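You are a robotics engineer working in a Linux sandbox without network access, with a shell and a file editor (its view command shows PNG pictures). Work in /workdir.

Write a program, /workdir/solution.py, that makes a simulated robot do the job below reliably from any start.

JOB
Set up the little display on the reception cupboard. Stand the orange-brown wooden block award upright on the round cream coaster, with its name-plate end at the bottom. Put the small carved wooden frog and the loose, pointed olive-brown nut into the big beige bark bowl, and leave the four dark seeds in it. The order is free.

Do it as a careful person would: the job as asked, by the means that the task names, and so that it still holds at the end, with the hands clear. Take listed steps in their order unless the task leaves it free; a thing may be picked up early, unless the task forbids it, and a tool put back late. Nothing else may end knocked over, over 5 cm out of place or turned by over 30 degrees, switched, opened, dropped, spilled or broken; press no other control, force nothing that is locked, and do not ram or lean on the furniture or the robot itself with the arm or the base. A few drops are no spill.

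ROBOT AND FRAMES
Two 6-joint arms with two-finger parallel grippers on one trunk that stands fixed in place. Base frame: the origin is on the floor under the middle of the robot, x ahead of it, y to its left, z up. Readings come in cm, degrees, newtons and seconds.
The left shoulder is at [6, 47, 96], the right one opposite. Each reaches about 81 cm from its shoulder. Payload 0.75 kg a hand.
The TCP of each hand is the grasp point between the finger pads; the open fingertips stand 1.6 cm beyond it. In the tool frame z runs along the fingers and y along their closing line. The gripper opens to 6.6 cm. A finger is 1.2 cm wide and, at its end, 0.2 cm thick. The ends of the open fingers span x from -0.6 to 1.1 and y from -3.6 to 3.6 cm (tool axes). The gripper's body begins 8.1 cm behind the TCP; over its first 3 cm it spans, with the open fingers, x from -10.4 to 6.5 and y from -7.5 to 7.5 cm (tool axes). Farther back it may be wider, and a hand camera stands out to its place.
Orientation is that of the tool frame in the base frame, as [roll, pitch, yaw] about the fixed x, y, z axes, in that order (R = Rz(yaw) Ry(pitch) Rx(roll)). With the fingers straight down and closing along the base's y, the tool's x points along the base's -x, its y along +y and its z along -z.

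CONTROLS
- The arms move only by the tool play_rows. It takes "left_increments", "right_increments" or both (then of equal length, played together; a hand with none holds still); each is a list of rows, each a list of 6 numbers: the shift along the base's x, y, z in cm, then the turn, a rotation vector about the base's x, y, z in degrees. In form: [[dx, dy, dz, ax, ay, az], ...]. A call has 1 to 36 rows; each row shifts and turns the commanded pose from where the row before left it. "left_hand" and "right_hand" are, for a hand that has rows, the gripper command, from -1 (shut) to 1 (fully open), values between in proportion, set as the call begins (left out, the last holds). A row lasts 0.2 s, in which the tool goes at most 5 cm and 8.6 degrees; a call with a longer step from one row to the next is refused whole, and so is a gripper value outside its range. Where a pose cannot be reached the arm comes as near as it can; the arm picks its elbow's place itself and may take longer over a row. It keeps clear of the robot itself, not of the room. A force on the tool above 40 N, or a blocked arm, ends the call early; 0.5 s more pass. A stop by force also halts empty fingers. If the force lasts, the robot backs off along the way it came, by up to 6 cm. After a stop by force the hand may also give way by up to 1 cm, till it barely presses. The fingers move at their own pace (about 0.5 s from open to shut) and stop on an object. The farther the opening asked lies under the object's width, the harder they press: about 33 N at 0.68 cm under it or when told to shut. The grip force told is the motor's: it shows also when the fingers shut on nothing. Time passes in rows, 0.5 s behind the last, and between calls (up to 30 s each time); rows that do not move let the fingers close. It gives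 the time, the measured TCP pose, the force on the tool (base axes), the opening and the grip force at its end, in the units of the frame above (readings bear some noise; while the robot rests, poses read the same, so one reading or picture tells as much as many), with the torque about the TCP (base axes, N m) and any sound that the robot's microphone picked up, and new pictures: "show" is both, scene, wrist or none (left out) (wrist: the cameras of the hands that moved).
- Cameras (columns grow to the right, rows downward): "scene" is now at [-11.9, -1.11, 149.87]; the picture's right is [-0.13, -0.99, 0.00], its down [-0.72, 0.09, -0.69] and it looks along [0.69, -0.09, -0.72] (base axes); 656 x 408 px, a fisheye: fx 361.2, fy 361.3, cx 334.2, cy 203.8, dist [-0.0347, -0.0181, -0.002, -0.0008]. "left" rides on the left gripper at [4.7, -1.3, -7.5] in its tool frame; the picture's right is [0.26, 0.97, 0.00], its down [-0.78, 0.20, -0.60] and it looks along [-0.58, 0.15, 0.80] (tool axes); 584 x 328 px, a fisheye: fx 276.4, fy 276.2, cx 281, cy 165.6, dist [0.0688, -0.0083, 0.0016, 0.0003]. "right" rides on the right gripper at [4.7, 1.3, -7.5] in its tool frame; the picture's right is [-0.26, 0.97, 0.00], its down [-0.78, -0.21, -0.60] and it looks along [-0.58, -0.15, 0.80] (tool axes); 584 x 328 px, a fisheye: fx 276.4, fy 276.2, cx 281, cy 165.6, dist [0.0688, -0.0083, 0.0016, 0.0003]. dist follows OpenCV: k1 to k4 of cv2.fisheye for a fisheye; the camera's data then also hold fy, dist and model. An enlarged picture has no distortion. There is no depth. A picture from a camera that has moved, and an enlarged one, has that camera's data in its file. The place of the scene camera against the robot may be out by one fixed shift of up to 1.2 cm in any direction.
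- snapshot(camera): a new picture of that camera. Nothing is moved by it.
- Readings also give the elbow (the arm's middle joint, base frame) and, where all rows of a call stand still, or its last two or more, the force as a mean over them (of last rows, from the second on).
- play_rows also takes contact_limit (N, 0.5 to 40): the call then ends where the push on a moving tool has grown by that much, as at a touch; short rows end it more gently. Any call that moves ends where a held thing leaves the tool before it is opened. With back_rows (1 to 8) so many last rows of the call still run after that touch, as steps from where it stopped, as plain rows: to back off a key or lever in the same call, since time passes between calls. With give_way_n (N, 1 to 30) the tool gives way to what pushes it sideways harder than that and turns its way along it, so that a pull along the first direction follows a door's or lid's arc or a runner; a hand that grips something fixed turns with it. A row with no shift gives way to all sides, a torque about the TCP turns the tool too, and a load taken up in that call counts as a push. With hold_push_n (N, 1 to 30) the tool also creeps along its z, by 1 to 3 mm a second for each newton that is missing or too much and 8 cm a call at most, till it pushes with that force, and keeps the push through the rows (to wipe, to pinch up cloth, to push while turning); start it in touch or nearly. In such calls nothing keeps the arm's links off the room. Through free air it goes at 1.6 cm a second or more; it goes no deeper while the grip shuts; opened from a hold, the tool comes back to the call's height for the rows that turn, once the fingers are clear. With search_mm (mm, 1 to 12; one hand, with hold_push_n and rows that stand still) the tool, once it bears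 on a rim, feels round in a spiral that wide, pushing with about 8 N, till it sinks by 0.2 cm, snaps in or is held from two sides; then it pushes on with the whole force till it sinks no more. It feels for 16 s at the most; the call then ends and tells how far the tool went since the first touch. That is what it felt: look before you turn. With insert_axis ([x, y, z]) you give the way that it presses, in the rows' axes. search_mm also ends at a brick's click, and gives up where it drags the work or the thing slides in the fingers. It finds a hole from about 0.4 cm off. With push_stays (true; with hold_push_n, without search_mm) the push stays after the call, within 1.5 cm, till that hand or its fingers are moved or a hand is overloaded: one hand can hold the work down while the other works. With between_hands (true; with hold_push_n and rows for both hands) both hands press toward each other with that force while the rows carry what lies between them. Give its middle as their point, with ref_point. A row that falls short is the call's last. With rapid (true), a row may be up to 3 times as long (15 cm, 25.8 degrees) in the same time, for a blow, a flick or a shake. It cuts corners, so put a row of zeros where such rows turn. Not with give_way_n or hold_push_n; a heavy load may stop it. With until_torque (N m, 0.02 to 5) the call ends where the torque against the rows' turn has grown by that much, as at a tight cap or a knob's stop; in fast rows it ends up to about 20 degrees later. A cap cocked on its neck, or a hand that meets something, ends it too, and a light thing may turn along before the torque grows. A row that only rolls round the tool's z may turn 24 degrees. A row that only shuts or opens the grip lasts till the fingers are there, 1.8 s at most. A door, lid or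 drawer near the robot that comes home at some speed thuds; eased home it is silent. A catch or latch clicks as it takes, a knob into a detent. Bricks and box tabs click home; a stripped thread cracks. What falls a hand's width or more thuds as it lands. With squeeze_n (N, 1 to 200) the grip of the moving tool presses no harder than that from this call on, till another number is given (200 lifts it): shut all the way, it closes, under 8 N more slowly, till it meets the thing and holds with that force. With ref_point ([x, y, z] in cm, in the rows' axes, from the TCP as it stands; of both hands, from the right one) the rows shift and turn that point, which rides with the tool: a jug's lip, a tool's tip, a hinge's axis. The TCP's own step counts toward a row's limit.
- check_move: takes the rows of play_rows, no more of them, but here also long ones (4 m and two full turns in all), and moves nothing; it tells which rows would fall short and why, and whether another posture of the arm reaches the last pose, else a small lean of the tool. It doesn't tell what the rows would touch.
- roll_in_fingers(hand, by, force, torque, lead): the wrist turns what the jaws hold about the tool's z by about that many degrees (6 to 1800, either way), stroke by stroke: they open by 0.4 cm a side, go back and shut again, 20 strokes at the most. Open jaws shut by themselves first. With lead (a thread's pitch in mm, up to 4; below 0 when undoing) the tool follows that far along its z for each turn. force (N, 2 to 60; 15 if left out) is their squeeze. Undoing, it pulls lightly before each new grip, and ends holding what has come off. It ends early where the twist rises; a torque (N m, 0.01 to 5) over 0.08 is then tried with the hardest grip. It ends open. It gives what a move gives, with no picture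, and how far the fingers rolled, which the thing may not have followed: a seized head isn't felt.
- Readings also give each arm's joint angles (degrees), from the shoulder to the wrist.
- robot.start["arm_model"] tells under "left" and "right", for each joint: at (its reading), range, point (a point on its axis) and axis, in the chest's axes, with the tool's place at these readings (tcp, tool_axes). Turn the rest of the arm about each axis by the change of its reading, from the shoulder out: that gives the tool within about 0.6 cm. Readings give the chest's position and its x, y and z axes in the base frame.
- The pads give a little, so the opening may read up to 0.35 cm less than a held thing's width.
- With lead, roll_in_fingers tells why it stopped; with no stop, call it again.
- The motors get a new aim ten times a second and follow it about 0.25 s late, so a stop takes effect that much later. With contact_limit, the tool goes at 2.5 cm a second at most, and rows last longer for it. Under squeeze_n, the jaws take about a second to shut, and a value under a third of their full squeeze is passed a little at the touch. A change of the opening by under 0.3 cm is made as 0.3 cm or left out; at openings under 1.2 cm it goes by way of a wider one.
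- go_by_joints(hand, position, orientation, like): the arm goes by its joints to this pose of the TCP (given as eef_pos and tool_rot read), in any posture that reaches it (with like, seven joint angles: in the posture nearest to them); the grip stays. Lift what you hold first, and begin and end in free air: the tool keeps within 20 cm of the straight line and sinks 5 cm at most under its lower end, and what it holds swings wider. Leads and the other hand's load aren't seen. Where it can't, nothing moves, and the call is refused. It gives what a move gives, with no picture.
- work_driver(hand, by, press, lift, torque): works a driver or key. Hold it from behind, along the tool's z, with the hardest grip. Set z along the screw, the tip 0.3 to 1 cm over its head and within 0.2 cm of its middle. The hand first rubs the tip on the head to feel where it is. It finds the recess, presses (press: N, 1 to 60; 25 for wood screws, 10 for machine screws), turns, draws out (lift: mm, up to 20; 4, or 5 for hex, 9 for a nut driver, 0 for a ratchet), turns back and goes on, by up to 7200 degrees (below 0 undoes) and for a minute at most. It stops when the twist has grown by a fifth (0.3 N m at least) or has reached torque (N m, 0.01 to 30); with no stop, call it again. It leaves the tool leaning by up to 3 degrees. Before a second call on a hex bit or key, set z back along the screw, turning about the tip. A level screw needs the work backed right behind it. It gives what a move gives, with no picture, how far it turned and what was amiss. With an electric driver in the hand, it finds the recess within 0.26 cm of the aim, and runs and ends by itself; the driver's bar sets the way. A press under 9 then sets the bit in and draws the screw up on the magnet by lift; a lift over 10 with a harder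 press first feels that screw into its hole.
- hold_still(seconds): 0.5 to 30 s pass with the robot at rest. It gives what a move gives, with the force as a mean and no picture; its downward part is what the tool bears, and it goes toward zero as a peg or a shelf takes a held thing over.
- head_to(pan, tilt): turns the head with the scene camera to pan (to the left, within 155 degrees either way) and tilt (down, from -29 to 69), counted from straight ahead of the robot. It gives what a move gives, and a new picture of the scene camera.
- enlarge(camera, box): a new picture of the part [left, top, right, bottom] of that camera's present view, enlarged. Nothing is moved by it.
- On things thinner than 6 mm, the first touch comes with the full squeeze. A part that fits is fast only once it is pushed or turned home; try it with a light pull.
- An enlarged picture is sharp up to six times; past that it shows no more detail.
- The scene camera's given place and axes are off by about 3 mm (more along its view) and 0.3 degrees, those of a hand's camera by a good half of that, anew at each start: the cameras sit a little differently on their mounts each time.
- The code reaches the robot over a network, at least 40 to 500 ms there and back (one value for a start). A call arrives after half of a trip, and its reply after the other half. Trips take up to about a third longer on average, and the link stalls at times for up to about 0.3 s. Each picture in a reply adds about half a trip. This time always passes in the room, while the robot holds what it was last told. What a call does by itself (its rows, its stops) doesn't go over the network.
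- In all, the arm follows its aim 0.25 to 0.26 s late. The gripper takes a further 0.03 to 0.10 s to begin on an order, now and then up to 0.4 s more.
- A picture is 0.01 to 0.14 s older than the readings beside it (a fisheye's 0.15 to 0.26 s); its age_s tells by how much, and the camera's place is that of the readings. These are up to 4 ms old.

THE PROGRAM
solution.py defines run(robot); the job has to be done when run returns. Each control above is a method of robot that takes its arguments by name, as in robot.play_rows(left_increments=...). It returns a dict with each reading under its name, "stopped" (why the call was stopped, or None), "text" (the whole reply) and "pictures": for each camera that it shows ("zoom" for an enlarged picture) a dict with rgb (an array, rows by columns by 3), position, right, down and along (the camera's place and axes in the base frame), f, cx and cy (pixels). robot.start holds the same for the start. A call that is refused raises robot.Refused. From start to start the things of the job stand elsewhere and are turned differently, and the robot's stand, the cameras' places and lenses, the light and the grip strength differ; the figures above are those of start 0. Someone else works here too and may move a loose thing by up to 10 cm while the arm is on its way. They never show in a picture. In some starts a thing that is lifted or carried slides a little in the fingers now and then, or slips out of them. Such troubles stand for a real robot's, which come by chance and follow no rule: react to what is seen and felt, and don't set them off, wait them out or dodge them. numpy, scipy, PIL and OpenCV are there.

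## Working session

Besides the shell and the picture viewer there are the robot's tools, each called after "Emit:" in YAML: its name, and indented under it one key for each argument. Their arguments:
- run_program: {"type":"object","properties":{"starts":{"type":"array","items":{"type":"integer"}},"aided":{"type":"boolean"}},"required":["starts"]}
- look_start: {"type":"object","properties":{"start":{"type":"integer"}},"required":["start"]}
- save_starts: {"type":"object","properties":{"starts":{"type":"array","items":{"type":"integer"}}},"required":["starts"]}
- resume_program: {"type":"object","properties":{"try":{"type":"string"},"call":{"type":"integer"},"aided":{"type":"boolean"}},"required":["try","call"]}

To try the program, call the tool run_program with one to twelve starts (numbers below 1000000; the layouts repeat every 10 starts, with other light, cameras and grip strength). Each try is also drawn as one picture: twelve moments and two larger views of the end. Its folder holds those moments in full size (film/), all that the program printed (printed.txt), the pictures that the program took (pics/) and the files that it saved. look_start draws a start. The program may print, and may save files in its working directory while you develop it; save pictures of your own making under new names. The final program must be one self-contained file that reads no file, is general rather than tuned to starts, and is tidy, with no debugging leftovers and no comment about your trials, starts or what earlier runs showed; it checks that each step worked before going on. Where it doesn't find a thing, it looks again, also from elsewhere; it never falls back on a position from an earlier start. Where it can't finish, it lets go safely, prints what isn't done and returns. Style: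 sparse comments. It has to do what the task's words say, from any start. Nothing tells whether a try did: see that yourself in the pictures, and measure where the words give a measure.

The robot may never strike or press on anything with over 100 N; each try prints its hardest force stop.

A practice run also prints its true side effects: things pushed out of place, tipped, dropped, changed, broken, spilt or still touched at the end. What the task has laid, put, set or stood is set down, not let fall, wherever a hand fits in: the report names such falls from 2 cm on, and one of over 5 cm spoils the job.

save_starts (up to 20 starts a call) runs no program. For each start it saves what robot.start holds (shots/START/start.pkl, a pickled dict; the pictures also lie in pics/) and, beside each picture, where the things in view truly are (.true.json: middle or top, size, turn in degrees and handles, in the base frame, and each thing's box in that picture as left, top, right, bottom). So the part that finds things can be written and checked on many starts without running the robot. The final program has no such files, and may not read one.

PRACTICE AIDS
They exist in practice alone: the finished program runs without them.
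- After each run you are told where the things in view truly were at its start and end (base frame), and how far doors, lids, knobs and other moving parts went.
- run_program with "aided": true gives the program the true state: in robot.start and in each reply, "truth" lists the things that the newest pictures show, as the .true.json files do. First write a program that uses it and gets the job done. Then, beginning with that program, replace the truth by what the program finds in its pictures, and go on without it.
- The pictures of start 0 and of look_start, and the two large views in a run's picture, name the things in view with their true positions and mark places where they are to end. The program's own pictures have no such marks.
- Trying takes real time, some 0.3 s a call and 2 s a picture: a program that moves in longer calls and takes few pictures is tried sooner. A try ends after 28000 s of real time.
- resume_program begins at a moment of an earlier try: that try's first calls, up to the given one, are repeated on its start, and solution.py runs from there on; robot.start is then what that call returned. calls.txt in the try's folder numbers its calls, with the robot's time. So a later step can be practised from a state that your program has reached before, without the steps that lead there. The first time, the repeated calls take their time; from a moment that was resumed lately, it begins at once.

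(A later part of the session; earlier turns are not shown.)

```bash
cd /workdir && ls && wc -l src/*.py && cat build.sh && cat src/60_job.py
```

```text
base.py
body.py
brief.sh
build.sh
calib.py
calib2.py
data.py
dev.py
devtail.py
e30.py
e31.py
e32.py
e33.py
ed.py
fr.py
fr2.py
fr3.py
fr4.py
jo.py
jo2.py
jo3.py
jo4.py
jo5.py
jumps.py
lib.py
mont.py
mv.py
out.txt
pics
runs
shots
show.sh
solution.py
src
start0
t1.py
t10.py
t11.py
t2.py
t20.py
t21.py
t22.py
t23.py
t24.py
t25.py
t3.py
t4.py
t5.py
t6.py
t7.py
t8.py
t9.py
tmp
util.py
v1.py
   46 src/00_head.py
  190 src/10_shapes.py
  206 src/20_vision.py
  168 src/30_find.py
  195 src/40_arm.py
  262 src/50_plan.py
  487 src/60_job.py
 1554 total
#!/bin/bash
cd /workdir
if [ "$1" = dev ]; then cat src/*.py devtail.py > solution.py; else cat src/*.py > solution.py; fi
python3 -c "import ast;ast.parse(open('/workdir/solution.py').read())"
# ---------------------------------------------------------------- the job

PARKED = {'left': np.array([28.0, 48, 108]), 'right': np.array([28.0, -52, 108])}
NAMES = ('bowl', 'award', 'coaster', 'frog', 'nut')
GOALS = ('bowl', 'coaster')
LIFT = {'award': 2.0, 'frog': 2.6, 'nut': 2.4}
Plan = collections.namedtuple('Plan', 'cost arm name goal grasp spot')


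class Job:
    def __init__(self, robot):
        self.robot = robot
        self.arms = [Arm(robot, side) for side in PARKED]
        self.world = {}
        self.head, self.clutter = None, None
        self.tries, self.moves = collections.Counter(), collections.Counter()
        self.handled, self.unsettled, self.missed = set(), set(), []

    def others(self, *names):
        return [t for name, t in self.world.items() if name not in names]

    # ------------------------------------------------------------ state

    def in_bowl(self, thing):
        return 'bowl' in self.world and norm((thing.pos - self.world['bowl'].pos)[:2]) < 11.5

    def is_done(self, name):
        thing = self.world.get(name)
        if thing is None or name in self.unsettled:
            return False
        if name != 'award':
            return self.in_bowl(thing)
        coaster = self.world.get('coaster')
        return bool(coaster) and thing.rot[2, 2] > 0.97 and norm((thing.pos - coaster.pos)[:2]) < 1.3

    def undone(self):
        return [name for name in ('award', 'nut', 'frog') if not self.is_done(name)]

    # ------------------------------------------------------------ looking

    def head_views(self):
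        if self.head is None:
            self.head = View(self.robot.head_to(pan=0, tilt=52)['pictures']['scene'])
        views = []
        for y in (22, -22):
            u, v = self.head.project(np.array([50, y, TOP + 2]))
            box = [int(u - 100), int(v - 100), int(u + 100), int(v + 100)]
            views.append(View(self.robot.enlarge(camera='scene', box=box)['pictures']['zoom']))
        if 'cupboard' not in self.world:
            cupboard = find_cupboard(views)
            if cupboard.score < 0.5:
                self.head = None
                raise Trouble('the cupboard was not made out')
            self.world['cupboard'] = cupboard
        for view in views:
            take_colours(view, self.world)
        return views

    def track(self, view, name, radius=1.5, yaws=(0,), extra=()):
        """The thing's best fit near its last pose; None if that place is out of sight."""
        thing, others = self.world[name], [*self.others(name), *extra]
        if rate(view, thing, others)[1] < 0.4:
            return None
        places = thing.pos + grid(*[span(-radius, radius, 0.5)] * 2, [-rest_height(thing.kind, thing.rot)])
        fit = find(view, thing.kind, places, [turn(0, 0, a) @ thing.rot for a in yaws], others, 0.5)
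        return fit or Thing(thing.kind, thing.pos, thing.rot)

    def misses_at(self, thing):
        return sum(t.kind == thing.kind and norm(t.pos - thing.pos) < 2 for t in self.missed)

    def find_anywhere(self, views, name):
        """Searches the top and the bowl, but not where the thing has twice been missed."""
        barred = {i: t for i, t in enumerate(self.missed) if t.kind == name and self.misses_at(t) > 1}
        fit = find_on_top(views, name, {**self.world, **barred}, name in self.handled)
        if name in self.handled - {'award'} and 'bowl' in self.world:
            inside = best_of(views, name, bowl_floor(self.world['bowl'], 0.6),
                             rotations(name, [np.eye(3), *FALLEN[name]]), self.others(name))
            if inside and inside.score > max(fit.score if fit else 0, 0.58):
                return inside
        return fit

    def update(self, name, fit):
        """Enters a thing in the map; a poor sighting of a goal does not displace a clear one close by."""
        known = self.world.get(name)
        if known and name in GOALS:
            shift = fit.pos - known.pos
            if norm(shift) < (0.8 if fit.score > 0.8 * known.score else 2.0):
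                return
            if name == 'bowl':
                self.world.update({k: t.at(t.pos + shift) for k, t in self.world.items() if self.in_bowl(t)})
        self.world[name] = fit

    def refresh(self, views, name):
        known = self.world.get(name)
        if known:
            fits = list(filter(None, (self.track(view, name, 2.5 if name in GOALS else 0.5) for view in views)))
            fit = max(fits, key=lambda t: t.score, default=None)
            if fit is None or fit.score > GOOD[name]:
                if fit and norm(fit.pos - known.pos) > 0.6:
                    self.update(name, fit)
                return
        fit = self.find_anywhere(views, name)
        if fit:
            self.update(name, fit)
        elif known and name not in GOALS:
            del self.world[name]

    def survey(self):
        """Brings the map up to date from the head camera, with the arms out of the way."""
        for arm in self.arms:
            self.park(arm)
        views = self.head_views()
        self.clutter = find_clutter(views, self.world['cupboard'])
        for name in NAMES:
            if not (name in ('frog', 'nut') and self.is_done(name)):
                self.refresh(views, name)
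            if name == 'bowl' and name in self.world:
                find_seeds(views, self.world)
        self.scout()

    def scout(self):
        """Looks with the hand cameras for what the head camera does not show."""
        cupboard, award, bowl = (self.world.get(name) for name in ('cupboard', 'award', 'bowl'))
        points = [t.pos + way * unit((t.pos - self.head.pos) * [1, 1, 0]) for t, way in ((award, 9), (bowl, -3)) if t]
        points += list(grid([15], [12, -12, 30, -34], [0]) @ cupboard.rot.T + cupboard.pos)
        for point in points:
            missing = [name for name in NAMES if name not in self.world]
            if not missing:
                return
            point = np.r_[point[:2], TOP + 2]
            arm = self.arms[int(point[1] < -3)]
            try:
                self.travel(arm, *vantage(arm, point, 19, DOWN, self.others()))
            except Trouble:
                continue
            view = self.look(arm)
            for name in missing:
                self.refresh([view], name)
            self.park(arm)
        self.missed.clear()

    def look(self, arm):
        view = arm.picture()
        if arm.load:
            self.check_load(arm, view)
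            view.blind |= widened(silhouette(view, arm.held.skin), 10)
        arm.locate(view, self.others())
        take_colours(view, self.world)
        return view

    def check_load(self, arm, view):
        """Measures how the load sits in the fingers; tells how far it has slid."""
        held, axes, before = arm.held, np.kron(np.eye(2), arm.rot), arm.load
        if held.kind == 'award':
            line = placed(grid([0], [arm.sign * 2.1], span(-5.5, 1.5, 0.1)), arm.pos, arm.rot)
            sunk = 0.1 * (held.distance(line) < 0.3).sum() - 0.8 - covered_length(view, line)
            if sunk > 0.8:
                held = held.at(held.pos - UP * sunk)
        free, play = (8 if held.kind == 'nut' else 1), (0.2 if held.kind == 'frog' else 0.6)
        doubt = axes @ spreads(0.3, 0.08, 0.3, free, 4, free) @ axes.T + spreads(0, 0, play, 0, 0, 0)
        best, score, guesses = held, max(backing(view, [held], slack=3), 0.3), [held]
        if held.kind == 'frog':
            guesses += [held.at(held.pos - UP * sunk) for sunk in (0.9, 1.8, 2.7)]
            guesses.append(held.at(held.pos, turn(0, 0, 180) @ held.rot))
        for guess in guesses:
            fit = register(view, [guess], arm.pos, doubt, 3)
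            merit = fit.score - 0.08 * (guess is not held)
            if merit > score:
                best, score = guess.nudged(fit.motion, arm.pos), merit
        arm.load = best.seen_from(arm.pos, arm.rot)
        # A load slides out of the fingers, not into them.
        arm.load.pos[2] = max(arm.load.pos[2], before.pos[2] - 0.3, arm.held_depth - 0.2)
        return norm(arm.load.pos - before.pos)

    def confirm(self, view, name, radius, yaws):
        fit = self.track(view, name, radius, yaws)
        if fit and fit.score > (0.15 if self.misses_at(self.world[name]) else 0.3):
            self.world[name] = fit
        elif not self.is_done(name):
            self.missed.append(self.world.pop(name))
            raise Trouble(f'the {name} is not where it was seen')

    def get_bearings(self, arm):
        """Finds out where the hand truly is, from well above the things on its side."""
        mine = sorted(self.others('cupboard'), key=lambda t: norm(t.pos - arm.shoulder))[:3]
        point = np.r_[np.mean([t.pos[:2] for t in mine], 0), TOP + 2]
        for distance, yaw in ((21, 0), (18, 50), (21, -50)):
            if not arm.located:
                self.travel(arm, *vantage(arm, point, distance, turn(0, 0, yaw) @ DOWN, self.others()))
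                self.look(arm)
        if not arm.located:
            raise Trouble(f'the {arm.side} hand camera does not show the things as mapped')

    # ------------------------------------------------------------ moving

    def way(self, arm, pos, rot):
        way = route(arm, (arm.pos, arm.rot), (pos, rot), arm.load, arm.width, self.others())
        if way is None:
            raise Trouble(f'the {arm.side} hand finds no clear way')
        return way

    def travel(self, arm, pos, rot):
        arm.follow(*self.way(arm, pos, rot), FAST)

    def lift(self, arm):
        for _ in range(3):
            missing = TOP + LIFT[arm.load.kind] - arm.held.skin[:, 2].min()
            if missing > 0.4:
                arm.rise(missing)

    def carry(self, arm, pos, rot):
        """Goes in short stages and looks at the load after each; tells whether it got there without sliding."""
        path, rots = self.way(arm, pos, rot)
        length = norm(np.diff(path, axis=0)).sum()
        stages = int(min(1 + length / (4 if arm.load.kind == 'award' else 7), len(path)))
        for stage in zip(np.array_split(path, stages), np.array_split(rots, stages)):
            arm.follow(*stage, CARRY)
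            if self.check_load(arm, arm.picture()) > 0.7 or (arm.load.kind == 'award' and arm.has_slid):
                return False
        return True

    def park(self, arm):
        if norm(arm.pos - PARKED[arm.side]) < 4:
            return
        if 'cupboard' in self.world:
            self.travel(arm, PARKED[arm.side], DOWN)
        else:
            arm.line(PARKED[arm.side], DOWN, FAST)

    def spots(self, arm, thing, goal):
        """Where the thing may go: on the coaster, in the bowl, or on the top if the goal is an arm to fetch it."""
        things = self.others(thing.kind)
        if goal == 'coaster':
            return Spots(thing, self.world['coaster'].pos[None] + UP * 0.25, 10, things, 1.5)
        if goal == 'bowl':
            bowl = self.world['bowl']
            places = np.vstack([ring(r, Bowl.floor - Bowl.half[2], 48)[0] for r in span(6, 9, 0.5)]) + bowl.pos
            return Spots(thing, places[norm(places - arm.shoulder) < norm(bowl.pos - arm.shoulder) + 8], 12,
                         things, 2 * Bowl.half[2] - Bowl.floor + 1.8)
        places, later = top_points(self.world['cupboard'], 2.5, 6, 20), things
        barred = np.maximum(norm(places - arm.shoulder), norm(places - goal.shoulder)) > 75
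        if 'coaster' in self.world:
            coaster = self.world['coaster']
            barred |= norm(places - coaster.pos) < 10
            if thing.kind != 'award' and 'award' in self.world:
                lane = np.linspace(coaster.pos, self.world['award'].pos, 12)
                barred |= norm((places[:, None] - lane)[..., :2]).min(1) < 7.5
                later = self.others(thing.kind, 'award') + [Thing('award', coaster.pos + UP * 6.5, turn(0, 0, yaw))
                                                            for yaw in (0, 90)]
        nearest = np.lexsort([norm(places - thing.pos), barred])[:np.clip((~barred).sum(), 1, 80)]
        spots = Spots(thing, places[nearest], 20, things, 1.5)
        spots.cost += 2.0 * (norm(spots.pos[:, None] - self.clutter).min(1, initial=99) < 5)
        spots.cost += fetch_cost(goal, spots, later) + 0.02 * norm(spots.pos - thing.pos)
        return spots

    def plan(self, arm, name, goal):
        thing, things = self.world[name], self.others(name)
        options = grasps(arm, thing, things)
        if not options:
            return None
        spots, best = self.spots(arm, thing, goal), None
        for grasp in options:
            if best and grasp.cost > best.cost:
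                break
            load = gripped(thing, grasp.pos, grasp.rot, grasp.width)
            i, cost = setting(arm, load, grasp.rot, grasp.width, spots, things)
            cost += grasp.cost + 0.25 * (angle_between(grasp.rot, arm.rot) / 90) ** 2
            if i is None or (best and cost > best.cost):
                continue
            pos, rot = spots.hand(i, load)
            if route(arm, (grasp.pos + UP * LIFT[name], grasp.rot), (pos + UP * spots.rise, rot), load, 3, things):
                best = Plan(cost, arm, name, goal, grasp, spots.at(i))
        return best

    def best_plan(self, name):
        goal = 'coaster' if name == 'award' else 'bowl'
        if name not in self.world or goal not in self.world or (name == 'award' and self.world[name].rot[2, 2] < 0.9):
            return None
        near, far = sorted(self.arms, key=lambda arm: norm(arm.shoulder - self.world[goal].pos))
        best, lowest = None, np.inf
        again = self.moves[name]
        for arm, to, extra in ((near, goal, 0), (far, near, 2.5 + again), (near, near, 2.5 + 3 * again),
                               (far, far, 4.5 + 5 * again)):
            plan = self.plan(arm, name, to) if extra < lowest else None
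            if plan and plan.cost + extra < lowest:
                best, lowest = plan, plan.cost + extra
        return best

    def next_plan(self):
        """The award goes first, unless it would then stand in the way of the nut."""
        names = sorted(self.undone(), key=lambda name: self.tries[name] // 4)
        if names[:2] == ['award', 'nut'] and 'nut' in self.world:
            plan, nut, left = self.best_plan('award'), self.world['nut'], self.arms[0]
            if plan:
                now, later = (min((g.cost for g in grasps(left, nut, self.others('nut', 'award') + [award])),
                                  default=LIMIT) for award in (self.world['award'], plan.spot))
                if later < now + 0.7:
                    return plan
            names = ['nut', 'award', *names[2:]]
        return next(filter(None, map(self.best_plan, names)), None)

    def engage(self, arm, name):
        """From here on the thing may be moved, so that it has to be found anew unless it is set down."""
        arm.engaged = True
        del self.world[name]
        self.handled.add(name)
        self.unsettled.add(name)

    def pick(self, plan):
        arm, name = plan.arm, plan.name
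        arm.grip(OPEN)
        self.get_bearings(arm)
        self.travel(arm, *vantage(arm, plan.grasp.pos, 13, plan.grasp.rot, self.others()))
        self.confirm(self.look(arm), name, 2.0, span(-20, 20, 10) if name == 'award' else span(0, 345, 15))
        plan = self.plan(arm, name, plan.goal)
        if plan is None:
            raise Trouble(f'the {name} cannot be taken where it is')
        seen, standoff = self.world[name], (7 if name == 'award' else 6)
        self.travel(arm, plan.grasp.pos + plan.grasp.rot @ [1.0, 0, -standoff], plan.grasp.rot)
        self.confirm(self.look(arm), name, 1.5, span(-20, 20, 10))
        thing = self.world[name]
        if norm(thing.pos - seen.pos) > 1.5 or angle_between(thing.rot, seen.rot) > 25:
            raise Trouble(f'the {name} has moved')
        change = thing.rot @ seen.rot.T
        pos, rot = thing.pos + change @ (plan.grasp.pos - seen.pos), change @ plan.grasp.rot
        if plan.grasp.opening < OPEN:
            arm.grip(plan.grasp.opening)
        self.engage(arm, name)
        clear = 2.2 - ((thing.skin - pos) @ rot[:, 2]).min()
        arm.reach(pos - min(clear, standoff - 1.2) * rot[:, 2], rot, 0.25)
        arm.reach(pos - 0.8 * rot[:, 2], rot, 0.2)
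        arm.reach(pos, rot, 0.25, 1)
        arm.goal = plan.goal
        self.take(arm, thing, plan.grasp.width, plan.grasp.opening - 0.8)

    def take(self, arm, thing, width, widest):
        """Shuts the fingers on the thing between them and lifts it."""
        arm.grip(0)
        if arm.width < 0.5:
            self.missed.append(thing)
        if not width - 1.0 < arm.width < widest:
            raise Trouble(f'the fingers closed to {arm.width:.1f} cm, not on the {thing.kind}')
        arm.load = gripped(thing, arm.pos, arm.rot, arm.width)
        arm.held_width, arm.held_depth = min(arm.width, width), arm.load.pos[2]
        self.lift(arm)
        self.check_load(arm, arm.picture())

    def reseat(self, arm):
        """Stands the award where it is and takes it deeper; the fingers stay close, so that it cannot topple."""
        arm.lower(4.0)
        held, arm.load = arm.held, None
        height = held.shape.half[2]
        award = held.at(np.r_[(held.pos - height * held.rot[:, 2])[:2], TOP + height], level(held))
        _, point, _, width = pinches(award)[0]
        arm.grip(width + 1.2)
        arm.reach(arm.pos + (point[2] - arm.pos[2]) * arm.upward, arm.rot, 0.3, 2)
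        self.take(arm, award, width, width + 0.7)

    def push_free(self):
        """Pushes the frog or the nut away from what leaves the fingers no room."""
        hemmed = [t for t in self.others() if t.kind in ('frog', 'nut') and not self.in_bowl(t)]
        if not hemmed or 'bowl' not in self.world:
            raise Trouble('nothing that is left can be found and reached')
        thing = hemmed[self.moves['push'] % len(hemmed)]
        self.moves['push'] += 1
        arm, name = min(self.arms, key=lambda arm: norm(arm.shoulder - thing.pos)), thing.kind
        rot = shove(arm, thing, self.others(name))[2]
        self.get_bearings(arm)
        self.travel(arm, *vantage(arm, thing.pos, 13, rot, self.others()))
        self.confirm(self.look(arm), name, 2.0, span(-20, 20, 10))
        start, end, rot = shove(arm, self.world[name], self.others(name))
        arm.grip(0)
        self.travel(arm, start - 5 * rot[:, 2], rot)
        self.engage(arm, name)
        arm.reach(start, rot, 0.3)
        arm.line(end, rot, SLOW)
        arm.line(end + 0.15 * (start - end), rot, SLOW)
        self.let_go(arm)
        arm.grip(OPEN)

    def check_goal(self, arm, goal):
        """Looks whether the goal has been moved, and how the load and the hand stand to it."""
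        if goal in GOALS:
            fit = find_on_top(self.head_views(), goal, {**self.world, 'load': arm.held})
            if fit:
                self.update(goal, fit)
        view = self.look(arm)
        for name in [name for name, t in self.world.items() if t.kind == 'seed']:
            fit = self.track(view, name, 0.5)
            if fit and fit.score > GOOD['seed']:
                self.world[name] = fit

    def put(self, arm, goal):
        """Carries the load to the goal and sets it down there."""
        name, arrived = arm.load.kind, False
        for _ in range(12):
            if arm.has_slid and name == 'award':
                self.reseat(arm)
                arrived = False
                continue
            if arm.has_slid and not arrived and not self.in_bowl(arm.held):
                goal = arm
            self.lift(arm)
            spots = self.spots(arm, arm.held, goal)
            if arrived:
                spots.cost += 0.3 * norm((spots.pos - arm.held.pos)[:, :2])
            i, _ = setting(arm, arm.load, arm.rot, arm.width, spots, self.others())
            if i is None:
                raise Trouble(f'there is no room for the {name}')
            pos, rot = spots.hand(i, arm.load)
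            above = pos + UP * spots.rise
            if arrived and norm((above - arm.pos)[:2]) < 2 and angle_between(rot, arm.rot) < 15:
                break
            arrived = self.carry(arm, above, rot)
            if arrived:
                self.check_goal(arm, goal)
        else:
            raise Trouble(f'the {name} does not come to its place')
        arm.reach(above, rot, 0.3)
        arm.reach(pos + UP * 0.8, rot, 0.2, 2)
        arm.lower(3.0)
        self.world[name] = spots.at(i)
        self.unsettled.discard(name)
        self.let_go(arm)
        self.travel(arm, *vantage(arm, spots.pos[i] + UP * (4 if name == 'award' else 0), 12, arm.rot, self.others()))
        arm.grip(OPEN)
        self.confirm(self.look(arm), name, 2.0, span(-30, 30, 10))

    def let_go(self, arm):
        arm.load = None
        arm.grip(min(arm.width + 1.2, OPEN))
        arm.rise(7.5)
        arm.engaged = False

    def free(self, arm):
        """After trouble: sets down what the hand still holds, as well as it can, and takes the hand off."""
        for goal in (arm.goal, arm):
            try:
                if arm.load:
                    self.put(arm, goal)
            except Trouble as trouble:
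                print(trouble)
        if arm.load:
            arm.lower(15)
        if arm.engaged:
            self.let_go(arm)

    def step(self):
        """Moves one thing; tells whether there was anything left to do."""
        for arm in self.arms:
            self.free(arm)
        self.survey()
        if not self.undone():
            return False
        plan = self.next_plan()
        if plan is None:
            self.push_free()
        else:
            self.tries[plan.name] += 1
            self.pick(plan)
            self.put(plan.arm, plan.goal)
            self.moves[plan.name] += 1
        return True

    def run(self):
        troubles = collections.Counter()
        for _ in range(24):
            try:
                if not self.step():
                    return
            except (Trouble, self.robot.Refused) as trouble:
                print(trouble)
                troubles[str(trouble)] += 1
                if troubles[str(trouble)] > 6:
                    break
        for arm in self.arms:
            try:
                self.free(arm)
                self.park(arm)
            except (Trouble, self.robot.Refused) as trouble:
                print(trouble)
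        if self.undone():
            print('not done:', ', '.join(self.undone()))


def run(robot):
    Job(robot).run()
```

```bash
cd /workdir && cat src/40_arm.py src/50_plan.py
```

```text
# ---------------------------------------------------------------- arms

class Trouble(Exception):
    """A step did not go as it should."""


UPPER_ARM, FOREARM, HAND, CRANK = 30.594, 30.0, 20.0, np.arctan2(6, 30)
LINK = np.array([[0, 0, -1.0], [0, 1, 0], [1, 0, 0]])
FRICTION = np.array([0.15, 1.25, 0.35, 0.05, 0.15, 0.1])
OPEN = 6.6
# Longest shift and turn in one row.
FAST, CARRY, SLOW, CREEP = (3.5, 7.0), (1.5, 4.0), (0.9, 3.0), (0.3, 1.5)
# A load that has slid this far out of the fingers is set down and taken anew.
SLIDE = {'award': 0.8, 'frog': 1.5, 'nut': 1.2}
# Errors of the six joints and of the map's place: the part that lasts, and the part that differs from look to look.
LASTING = spreads(1.2, 0.6, 0.8, 4.0, 2.0, 2.0, 0.6, 0.6, 0.3)
PASSING = spreads(0.15, 0.1, 0.15, 0.5, 0.5, 0.5, 0.25, 0.25, 0.1)


def angle_between(a, b):
    return np.degrees(np.arccos(np.clip(((a * b).sum((-2, -1)) - 1) / 2, -1, 1)))


def swing(a, b, shares):
    return turn(shares[:, None] * rotvec(b @ a.T)) @ a


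def forward(joints):
    """The tool's pose, from the shoulder."""
    pan, lift, elbow = np.radians(joints[..., :3]).T
    upper = Rotation.from_euler('ZY', np.stack([pan, lift + CRANK], -1))
    forearm = Rotation.from_euler('ZY', np.stack([pan, lift + elbow - np.pi / 2], -1))
    rot = (forearm * Rotation.from_euler('XYX', joints[..., 3:], degrees=True)).as_matrix() @ LINK.T
    return upper.apply([0, 0, UPPER_ARM]) + forearm.apply([FOREARM, 0, 0]) + HAND * rot[..., 2], rot


def inverse(pos, rot):
    x, y, z = np.moveaxis(pos - HAND * rot[..., 2], -1, 0)
    far = np.minimum(np.sqrt(x * x + y * y + z * z), UPPER_ARM + FOREARM - 0.01)
    pan = np.arctan2(y, x)
    lift = (np.arctan2(np.hypot(x, y), z) - CRANK
            - np.arccos((UPPER_ARM ** 2 + far ** 2 - FOREARM ** 2) / (2 * UPPER_ARM * far)))
    elbow = CRANK + np.arccos((far ** 2 - UPPER_ARM ** 2 - FOREARM ** 2) / (2 * UPPER_ARM * FOREARM))
    forearm = Rotation.from_euler('ZY', np.stack([pan, lift + elbow - np.pi / 2], -1)).as_matrix()
    m = forearm.swapaxes(-1, -2) @ rot @ LINK
    return np.degrees(np.stack([pan, lift, elbow, np.arctan2(m[..., 1, 0], -m[..., 2, 0]),
                                np.arccos(np.clip(m[..., 0, 0], -1, 1)),
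                                np.arctan2(m[..., 0, 1], m[..., 0, 2])], -1))


class Arm:
    """Poses are true ones, in the map; `errors` leads there from what the motors read."""

    def __init__(self, robot, side):
        self.robot, self.side = robot, side
        self.sign = 1 if side == 'left' else -1
        self.shoulder = np.array([6.0, 47 * self.sign, 96])
        self.errors, self.lasting, self.doubt, self.located = np.zeros(9), np.zeros(9), LASTING, False
        self.lead = np.zeros(6)
        self.load, self.goal, self.engaged = None, None, False
        self.held_width = self.held_depth = 0.0
        self.read(robot.start)

    def read(self, reply):
        self.read_pos = np.array(reply[self.side + '_eef_pos'], float)
        self.read_rot = Rotation.from_euler('xyz', reply[self.side + '_tool_rot'], degrees=True).as_matrix()
        self.angles = inverse(self.read_pos - self.shoulder, self.read_rot)
        self.width = reply[self.side + '_gripper_width']
        self.pos, self.rot = self.poses(self.angles)

    @property
    def held(self):
        return self.load.moved(self.rot, self.pos)

    @property
    def has_slid(self):
        return self.load.pos[2] - self.held_depth > SLIDE[self.load.kind]

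    @property
    def upward(self):
        """Up, but along the finger pads."""
        return unit(UP - self.rot[:, 1] * self.rot[2, 1])

    def joints(self, pos, rot):
        return inverse(pos - self.shoulder - self.errors[6:], rot) - self.errors[:6]

    def poses(self, joints):
        pos, rot = forward(joints + self.errors[:6])
        return pos + self.shoulder + self.errors[6:], rot

    def play(self, rows, **options):
        reply = self.robot.play_rows(**{self.side + '_increments': np.round(rows, 4).tolist()}, **options)
        self.read(reply)
        if reply['stopped']:
            self.lead = np.zeros(6)
        if self.load and self.width < 0.55 * self.held_width:
            kind, self.load = self.load.kind, None
            raise Trouble(f'the {kind} slipped out of the fingers')
        if reply['stopped']:
            raise Trouble(f'the {self.side} arm was stopped: {reply["stopped"]}')

    def follow(self, pos, rot, pace):
        """Goes along the poses, leading each joint by as much as its friction holds it back."""
        pos, rot = np.vstack([self.pos, pos]), np.concatenate([[self.rot], rot])
        path = np.unwrap(self.joints(pos, rot), period=360, axis=0)
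        steps = np.max([norm(np.diff(pos, axis=0)) / pace[0], angle_between(rot[1:], rot[:-1]) / pace[1],
                        np.abs(np.diff(path, axis=0)).max(1) / pace[1]], 0)
        clock = np.r_[0, np.cumsum(steps + 1e-6)]
        count = int(clock[-1] + min(clock[-1], 2)) + 1
        speeds = np.minimum(np.minimum(np.arange(1, count + 1) / 2, np.arange(count, 0, -1) / 4), 1)
        ticks = np.r_[0, np.cumsum(speeds), speeds.sum()] * clock[-1] / speeds.sum()
        path = np.stack([np.interp(ticks, clock, joint) for joint in path.T], 1)
        aims, lead = [path[0] + self.lead], self.lead
        for before, here in itertools.pairwise(path):
            lead = np.clip(lead + 15 * (here - before), -FRICTION, FRICTION)
            aims.append(here + lead)
        pos, rot = forward(np.array(aims))
        rows = np.hstack([np.diff(pos, axis=0), rotvec(rot[1:] @ rot[:-1].swapaxes(1, 2))])
        parts = np.ceil(np.maximum(norm(rows[:, :3]) / 4.8, norm(rows[:, 3:]) / 8.4) + 1e-6).astype(int)
        rows = np.repeat(rows / parts[:, None], parts, axis=0)
        for chunk in np.array_split(rows, 1 + (len(rows) - 1) // 36):
            self.play(chunk)
        self.lead = lead

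    def line(self, pos, rot, pace):
        shares = np.linspace(0, 1, 13)[1:]
        self.follow(self.pos + shares[:, None] * (pos - self.pos), swing(self.rot, rot, shares), pace)

    def rise(self, by):
        self.line(self.pos + by * self.upward, self.rot, SLOW)

    def reach(self, pos, rot, within, tries=3):
        """Goes straight to the pose and makes up what it is left short of it."""
        self.line(pos, rot, SLOW)
        for _ in range(tries):
            if not within < norm(pos - self.pos) < 2.5:
                break
            self.line(pos, rot, CREEP)
        if norm(pos - self.pos) > 1.0:
            raise Trouble(f'the {self.side} hand ended {norm(pos - self.pos):.1f} cm off its aim')

    def lower(self, most):
        """Goes down until the load is borne: the hand no longer follows, or the load leaves the fingers."""
        aim, rot, step = self.pos, self.rot, 0.6
        for _ in range(round(most / step)):
            height = self.pos[2]
            try:
                self.line(np.r_[aim[:2], height - step], rot, CREEP)
            except Trouble:
                if self.load:
                    raise
                return
            lag = step - (height - self.pos[2])
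            if lag > 0.6 * step:
                self.play([[0, 0, lag, 0, 0, 0]])
                return
        raise Trouble(f'the {self.load.kind} found nothing to rest on')

    def grip(self, width):
        self.play(np.zeros((2, 6)), **{self.side + '_hand': float(np.clip(2 * width / OPEN - 1, -1, 1))})

    def picture(self):
        """The hand camera's view, placed by the hand's true pose, with the fingers masked."""
        view = View(self.robot.snapshot(camera=self.side)['pictures'][self.side])
        view.carry(self.read_pos, self.read_rot, self.pos, self.rot)
        view.blind = widened(finger_mask(view, self.pos, self.rot, self.width), 7)
        return view

    def assume(self, errors, view):
        before, self.errors = (self.pos, self.rot), errors
        self.pos, self.rot = self.poses(self.angles)
        view.carry(*before, self.pos, self.rot)

    def locate(self, view, things):
        """Corrects the hand's pose, and the view's, by how the map's things lie in the picture (a Kalman step)."""
        self.assume(self.lasting, view)
        pos, rot = self.poses(self.angles + 0.1 * np.eye(6))
        effect = np.hstack([10 * np.hstack([pos - self.pos, rotvec(rot @ self.rot.T)]).T, np.eye(6, 3)])
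        doubt = self.doubt
        fit = register(view, things, self.pos, effect @ (doubt + PASSING) @ effect.T)
        if fit.score < 0.55 and self.located:
            afresh = register(view, things, self.pos, effect @ (LASTING + PASSING) @ effect.T)
            if afresh.score > max(fit.score + 0.12, 0.55):
                doubt, fit = LASTING, afresh
        if fit.score < (0.35 if self.located else 0.45):
            return
        expected = effect @ (doubt + PASSING) @ effect.T
        gain = effect.T @ np.linalg.inv(expected)
        left = np.linalg.inv(np.linalg.inv(expected) + 0.1 * fit.known)
        self.assume(self.lasting - (doubt + PASSING) @ gain @ fit.motion, view)
        self.lasting = self.lasting - doubt @ gain @ fit.motion
        self.doubt = doubt - doubt @ gain @ (expected - left) @ gain.T @ doubt
        self.located = True


# ---------------------------------------------------------------- planning
# A cost of 0 is easy; from LIMIT on, a pose is not taken.

LIMIT = 12.0
# The room wanted around each kind of thing, and the least that will do.
ROOM = {'cupboard': (2.8, 1.2), 'award': (2.0, 0.8), 'bowl': (1.0, 0.1), 'seed': (0.7, 0.0),
        'frog': (1.2, 0.3), 'nut': (1.2, 0.3), 'coaster': (0.0, -0.6)}
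# Rail, the two cameras and the wrist, in the left tool's frame.
BODY = np.vstack([grid([-1.9, 1.9], span(-7.5, 7.5, 2.5), [-8.1, -10.6]), grid([-3.3, 3.3], [-3, 0, 3], [-8.1]),
                  *[grid([x], [-2.3, 0, 2.3], [z]) for x, z in
                    ((-10.5, -10.3), (-11.5, -12.5), (-7.3, -14.4), (-8, -11), (-5.5, -11))],
                  np.vstack([1.4 * np.eye(3), -1.4 * np.eye(3)]) + [5.3, -1.5, -8.7],
                  *[ring(3.4, z, 8)[0] for z in (-14, -18, -22)]])
TIPS = 24
Pinch = collections.namedtuple('Pinch', 'cost point across width')
Grasp = collections.namedtuple('Grasp', 'cost pos rot opening width')


def excess(value, easy, limit):
    """0 up to `easy`, 1 at `limit`, steep beyond."""
    t = np.maximum((value - easy) / (limit - easy), 0)
    return t * t + 25 * np.maximum(t - 1, 0)


def placed(points, pos, rot):
    return points @ rot.swapaxes(-1, -2) + pos[..., None, :]


def hand_points(arm, width):
    sections = finger_points(width).swapaxes(0, 1)
    tips = [sections[0] + share * (sections[1] - sections[0]) for share in (0, 0.25, 0.5, 0.75)]
    return np.vstack([np.reshape([*tips, *sections[1:]], (-1, 3)), BODY * [1, arm.sign, 1]])


def crowding(points, things, pad=0.0):
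    return sum(excess(t.distance(points).min(-1) - pad * (t.kind != 'coaster'), *ROOM[t.kind]) for t in things)


def strain(arm, pos, rot):
    q = arm.joints(pos, rot).T
    stretch = norm(pos - HAND * rot[..., 2] - arm.shoulder - arm.errors[6:])
    return (excess(stretch, 55.5, 58.6) + excess(q[1], 60, 67) + excess(np.abs(q[3]), 120, 160)
            + excess(q[4], 110, 120) + excess(q[4], 28, 14) + excess(np.abs(q[5]), 140, 165))


def pose_cost(arm, pos, rot, width, things, pad=0.0):
    points = placed(hand_points(arm, width), pos, rot)
    deck = box_distance(points - [0, 0, 89], np.array([18, 70, 3])).min(-1)
    return (strain(arm, pos, rot) + crowding(points, things, pad) + excess(deck, 3, 1)
            + excess(points[..., TIPS:, 2].min(-1) - TOP, 1.8, 0.8))


def cheapest(rough, exact, count):
    """Index and cost of the best candidate; `exact` adds to `rough`, and is worked out only where it matters."""
    order = np.argsort(rough)
    order = order[rough[order] < LIMIT]
    best = (None, LIMIT)
    for start in range(0, len(order), count):
        batch = order[start:start + count]
        if rough[batch[0]] >= best[1]:
            break
        total = rough[batch] + exact(batch)
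        if total.min() < best[1]:
            best = (batch[np.argmin(total)], total.min())
    return best


def pinches(thing):
    """Where the thing may be taken, best first."""
    pos, rot = thing.pos, thing.rot
    if thing.kind == 'award':
        return [Pinch(0, pos + 2.25 * rot[:, 2], rot[:, 1], 4.0)]
    if thing.kind == 'nut':
        return [Pinch(0, pos + UP * 0.1, rot[:, 1], 2.8)]
    if abs(rot[2, 1]) > 0.7:
        return [Pinch(0, pos + rot @ [1.4, 0, 0], rot[:, 2], 5.0),
                Pinch(0.8, pos + rot @ [0.2, 0, -0.3], rot[:, 2], 4.6)]
    return [Pinch(0.5 * abs(along) + 0.6 * up, pos + rot @ [0.2, 0, 0] + along * np.cross(rot[:, 1], UP)
                  + UP * (up - 0.2), rot[:, 1], 2.45) for along, up in grid([0, -1.7, 1.7], [0, 1])]


def downward(heading, lean, tilt):
    return Rotation.from_euler('ZYX', np.stack([heading, lean, tilt], 1), degrees=True).as_matrix() @ DOWN


def grasps(arm, thing, things):
    """The best grasp for each way round and each lean of the hand, cheapest first."""
    extra, point, across, width = map(np.array, zip(*pinches(thing)))
    index, flip, lean, tilt, skew, spare = grid(range(len(extra)), [0, 180], span(-40, 40, 8), span(-18, 18, 6),
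                                                span(-84, 84, 12) if thing.kind == 'nut' else [0], [2.6, 1.5]).T
    extra, point, across, width = (a[index.astype(int)] for a in (extra, point, across, width))
    rot = downward(np.degrees(np.arctan2(-across[:, 0], across[:, 1])) + flip + skew, lean, tilt)
    opening = np.minimum(width + spare + np.abs(skew) / 40, OPEN)
    lowest = point[:, 2] + 1.6 * rot[:, 2, 2] - np.abs(rot[:, 2, 0]) * 0.6 - np.abs(rot[:, 2, 1]) * (opening / 2 + 0.2)
    back = np.maximum(thing.pos[2] - rest_height(thing.kind, thing.rot) + 0.4 - lowest, 0) / -rot[:, 2, 2]
    pos = point - back[:, None] * rot[:, :, 2]
    rough = (extra + strain(arm, pos, rot) + 0.6 * (lean / 30) ** 2 + (tilt / 10) ** 2
             + 4.5 * np.sin(np.radians(skew)) ** 2 + 0.6 * (spare < 2) + excess(back, 0.8, 1.35))

    def exact(batch):
        cost = np.zeros(len(batch))
        for wide in np.unique(opening[batch]):
            same = opening[batch] == wide
            p, r = pos[batch[same]], rot[batch[same]]
            cost[same] = np.max([pose_cost(arm, p - way * r[:, :, 2], r, wide, things) for way in (0, 2, 5)], 0)
        return cost - strain(arm, pos[batch], rot[batch])

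    found = []
    for group in np.unique(flip + lean):
        i, cost = cheapest(np.where(flip + lean == group, rough, LIMIT), exact, 24)
        if i is not None:
            found.append(Grasp(cost, pos[i], rot[i], opening[i], width[i]))
    return sorted(found, key=lambda g: g.cost)


def shove(arm, thing, things):
    """Start, end and orientation of the shut fingers that push a hemmed-in thing into the open."""
    heading, lean, tilt, sense = grid(span(0, 350, 10), span(-32, 32, 8), span(-16, 16, 8), [1, -1]).T
    rot, way = downward(heading, lean, tilt), sense[:, None] * turn(heading[:, None] * UP)[:, :, 1]
    behind = ((thing.pos - thing.skin) @ way.T).max(0) + 1.5
    start = np.r_[thing.pos[:2], TOP + 1.2] - 1.6 * rot[:, :, 2] - behind[:, None] * way
    end, goal = start + 6.5 * way, thing.pos + 5 * way
    cupboard = next(t for t in things if t.kind == 'cupboard')
    rough = (0.6 * (lean / 30) ** 2 + (tilt / 10) ** 2 + excess(np.abs(cupboard.local(goal)[:, 0] - 14), 3, 8)
             + sum(2 * excess(t.distance(goal), 7, 1.5) for t in things if t.kind != 'seed'))

    def exact(batch):
        a, b, r = start[batch], end[batch], rot[batch]
        return np.max([pose_cost(arm, p, r, 0, things) for p in (a - 5 * r[:, :, 2], a, (a + b) / 2, b)], 0)

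    i, _ = cheapest(rough, exact, 100)
    if i is None:
        raise Trouble(f'the {thing.kind} can neither be taken nor pushed free')
    return start[i], end[i], rot[i]


def fetch_cost(arm, spots, things):
    """Roughly what it costs the arm to take the thing up again from each of the spots."""
    _, point, across, width = pinches(spots.at(0))[0]
    point = spots.pos + spots.rot @ spots.at(0).local(point) + UP * 0.6
    across = spots.rot @ (across @ spots.rot[0])
    free = np.flatnonzero(spots.cost < LIMIT)
    best = np.full(len(point), 2 * LIMIT)
    for flip, lean in grid([0, 180], span(-30, 30, 15)):
        heading = np.degrees(np.arctan2(-across[:, 0], across[:, 1])) + flip
        rot = turn(heading[:, None] * UP) @ turn(0, lean, 0) @ DOWN
        batch = free[strain(arm, point[free], rot[free]) < best[free]] if len(free) else free
        if len(batch):
            cost = pose_cost(arm, point[batch], rot[batch], min(width + 2.6, OPEN), things, 0.5)
            best[batch] = np.minimum(best[batch], cost + 0.6 * (lean / 30) ** 2)
    return best


def gripped(thing, pos, rot, width):
    """The thing in the tool's frame, as fingers that close to this width centre and square it."""
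    _, point, across, girth = pinches(thing)[0]
    point, across = (point - pos) @ rot, across @ rot
    square = np.degrees(np.cross(across, [0, np.sign(across[1]), 0]))
    if thing.kind == 'nut':
        square = rot[2] * (square @ rot[2]) * (width < girth + 0.5)
    return thing.seen_from(pos, rot).moved(turn(square), [0, -point[1], 0], point)


class Spots:
    """Poses in which a thing may be set down, with what each costs and how high it has to come in."""

    def __init__(self, thing, places, step, things, rise):
        rest = level(thing)
        index, yaw = grid(np.arange(len(places)), np.arange(0, 360, step)).T
        self.thing, self.rise = thing, rise
        self.pos = places[index.astype(int)] + UP * rest_height(thing.kind, rest)
        self.rot = turn(yaw[:, None] * UP) @ rest
        self.cost = crowding(placed(thing.shape.skin[::2], self.pos, self.rot), things)

    def at(self, i):
        return self.thing.at(self.pos[i], self.rot[i])

    def hand(self, i, load):
        rot = self.rot[i] @ load.rot.T
        return self.pos[i] - rot @ load.pos, rot


def level(thing):
    """The resting orientation that is nearest to the thing's own."""
    rest = max([np.eye(3), *FALLEN[thing.kind]], key=lambda r: r[2] @ thing.rot[2])
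    return turn(np.degrees(np.cross(thing.rot @ rest[2], UP))) @ thing.rot


def setting(arm, load, rot, width, spots, things):
    """The best of the spots for a load that is now held with the tool at `rot`: its index and cost."""
    pos, rots = spots.hand(slice(None), load)
    roll = np.abs(arm.joints(pos, rots)[:, 5] - arm.joints(pos.mean(0), rot)[5])
    rough = spots.cost + strain(arm, pos, rots) + 0.3 * (angle_between(rots, rot) / 90) ** 2 + excess(roll, 150, 175)

    def exact(batch):
        p, r = pos[batch], rots[batch]
        rises = span(0, spots.rise + 1, 2)
        return np.max([pose_cost(arm, p + UP * z, r, width + 1.1, things) for z in rises], 0) - strain(arm, p, r)

    return cheapest(rough, exact, 150)


def vantage(arm, point, distance, rot, things):
    """A pose near `rot` from which the hand camera sees the point, that far ahead of the fingers."""
    tilt_x, tilt_y, yaw = grid(span(-30, 30, 10), span(-30, 30, 10), [0, 20, -20, 45, -45, 90, -90, 135, -135, 180]).T
    rots = turn(np.stack([tilt_x, tilt_y, 0 * yaw], 1)) @ turn(yaw[:, None] * UP) @ rot
    pos = point + rots @ [1.5, 0, -distance]
    rough = strain(arm, pos, rots) + (np.hypot(tilt_x, tilt_y) / 25) ** 2 + np.abs(yaw) / 60

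    def exact(batch):
        p, r = pos[batch], rots[batch]
        sight = point + np.linspace(0.1, 1, 14)[:, None] * (p + r @ [4.7, 0, -7.5] - point)[:, None]
        blocked = sum(t.distance(sight).min(-1) < 0.7 for t in things if t.distance(point) > 0.7)
        return pose_cost(arm, p, r, OPEN, things, 1.0 if arm.located else 2.0) - strain(arm, p, r) + 5 * blocked

    i, _ = cheapest(rough, exact, 60)
    if i is None:
        raise Trouble(f'the {arm.side} hand finds no place to look from')
    return pos[i], rots[i]


def route(arm, start, end, load, width, things):
    """Poses along a clear way, or None; a load is kept low, most of all near the edge of the top."""
    shares = np.linspace(0, 1, 33)
    timings = np.array([shares, np.clip(2 * shares - 1, 0, 1), np.clip(2 * shares, 0, 1)])
    first, last = arm.joints(*start), arm.joints(*end)
    turns = [swing(start[1], end[1], t) if load else arm.poses(first + t[:, None] * (last - first))[1]
             for t in timings]
    cupboard = next(t for t in things if t.kind == 'cupboard')
    bends = [start[0] + np.outer(legs, end[0] - start[0]) + detour
             for detour in grid([0, -4, -9, -15, 4, 8], [0, -5, 5, -10, 10], [0, 3, 7, 13])
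             for legs in ((0, 1), (0.33, 0.67), (0, 0.5), (0.5, 1))[:4 if detour.any() else 1]]
    if load and end[0][2] > start[0][2] + 2:
        bends += [(low, [*low[:2], end[0][2]]) for low in start[0] + grid(span(0, 15, 3), span(-12, 12, 3), [0.5])]
    ways = []
    for bend in bends:
        corners = np.vstack([start[0], *bend, end[0]])
        along = np.r_[0, np.cumsum(norm(np.diff(corners, axis=0)) + 1e-6)]
        ways.append((np.stack([np.interp(shares * along[-1], along, c) for c in corners.T], 1), along[-1]))
    paths, lengths = map(np.array, zip(*ways))
    rough = 0.04 * lengths
    if load:
        harm = (2.0 if load.kind == 'award' else 0.2) + np.clip(2 - cupboard.local(paths)[..., 0] / 8, 0, 1)
        rough += (harm * (paths[..., 2] - min(start[0][2], end[0][2]))).mean(1) * lengths / 25
    rough -= rough.min()

    def exact(batch):
        way, timing = divmod(batch[0], 3)
        path, rots = paths[way], turns[timing]
        pad = 0.3 * np.minimum(np.minimum(shares, 1 - shares) * lengths[way], 4 if load else 7)
        cost = pose_cost(arm, path, rots, width, things, pad)
        if load:
            cost += crowding(placed(load.skin, path, rots), things, pad)
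            cost += excess(cupboard.local(path + rots @ load.pos)[:, 0], 4, 1)
        jump = np.abs(np.diff(arm.joints(path, rots), axis=0)).max()
        allowed = np.maximum(cost[0] * np.minimum(2 - 4 * shares, 1), cost[-1] * np.minimum(4 * shares - 2, 1))
        return np.array([(cost - np.maximum(allowed, 0)).max() + LIMIT * (jump > 60)])

    i, _ = cheapest((rough[:, None] + [0, 0.4, 0.4]).ravel(), exact, 1)
    return None if i is None else (paths[i // 3][1:], turns[i % 3][1:])
```

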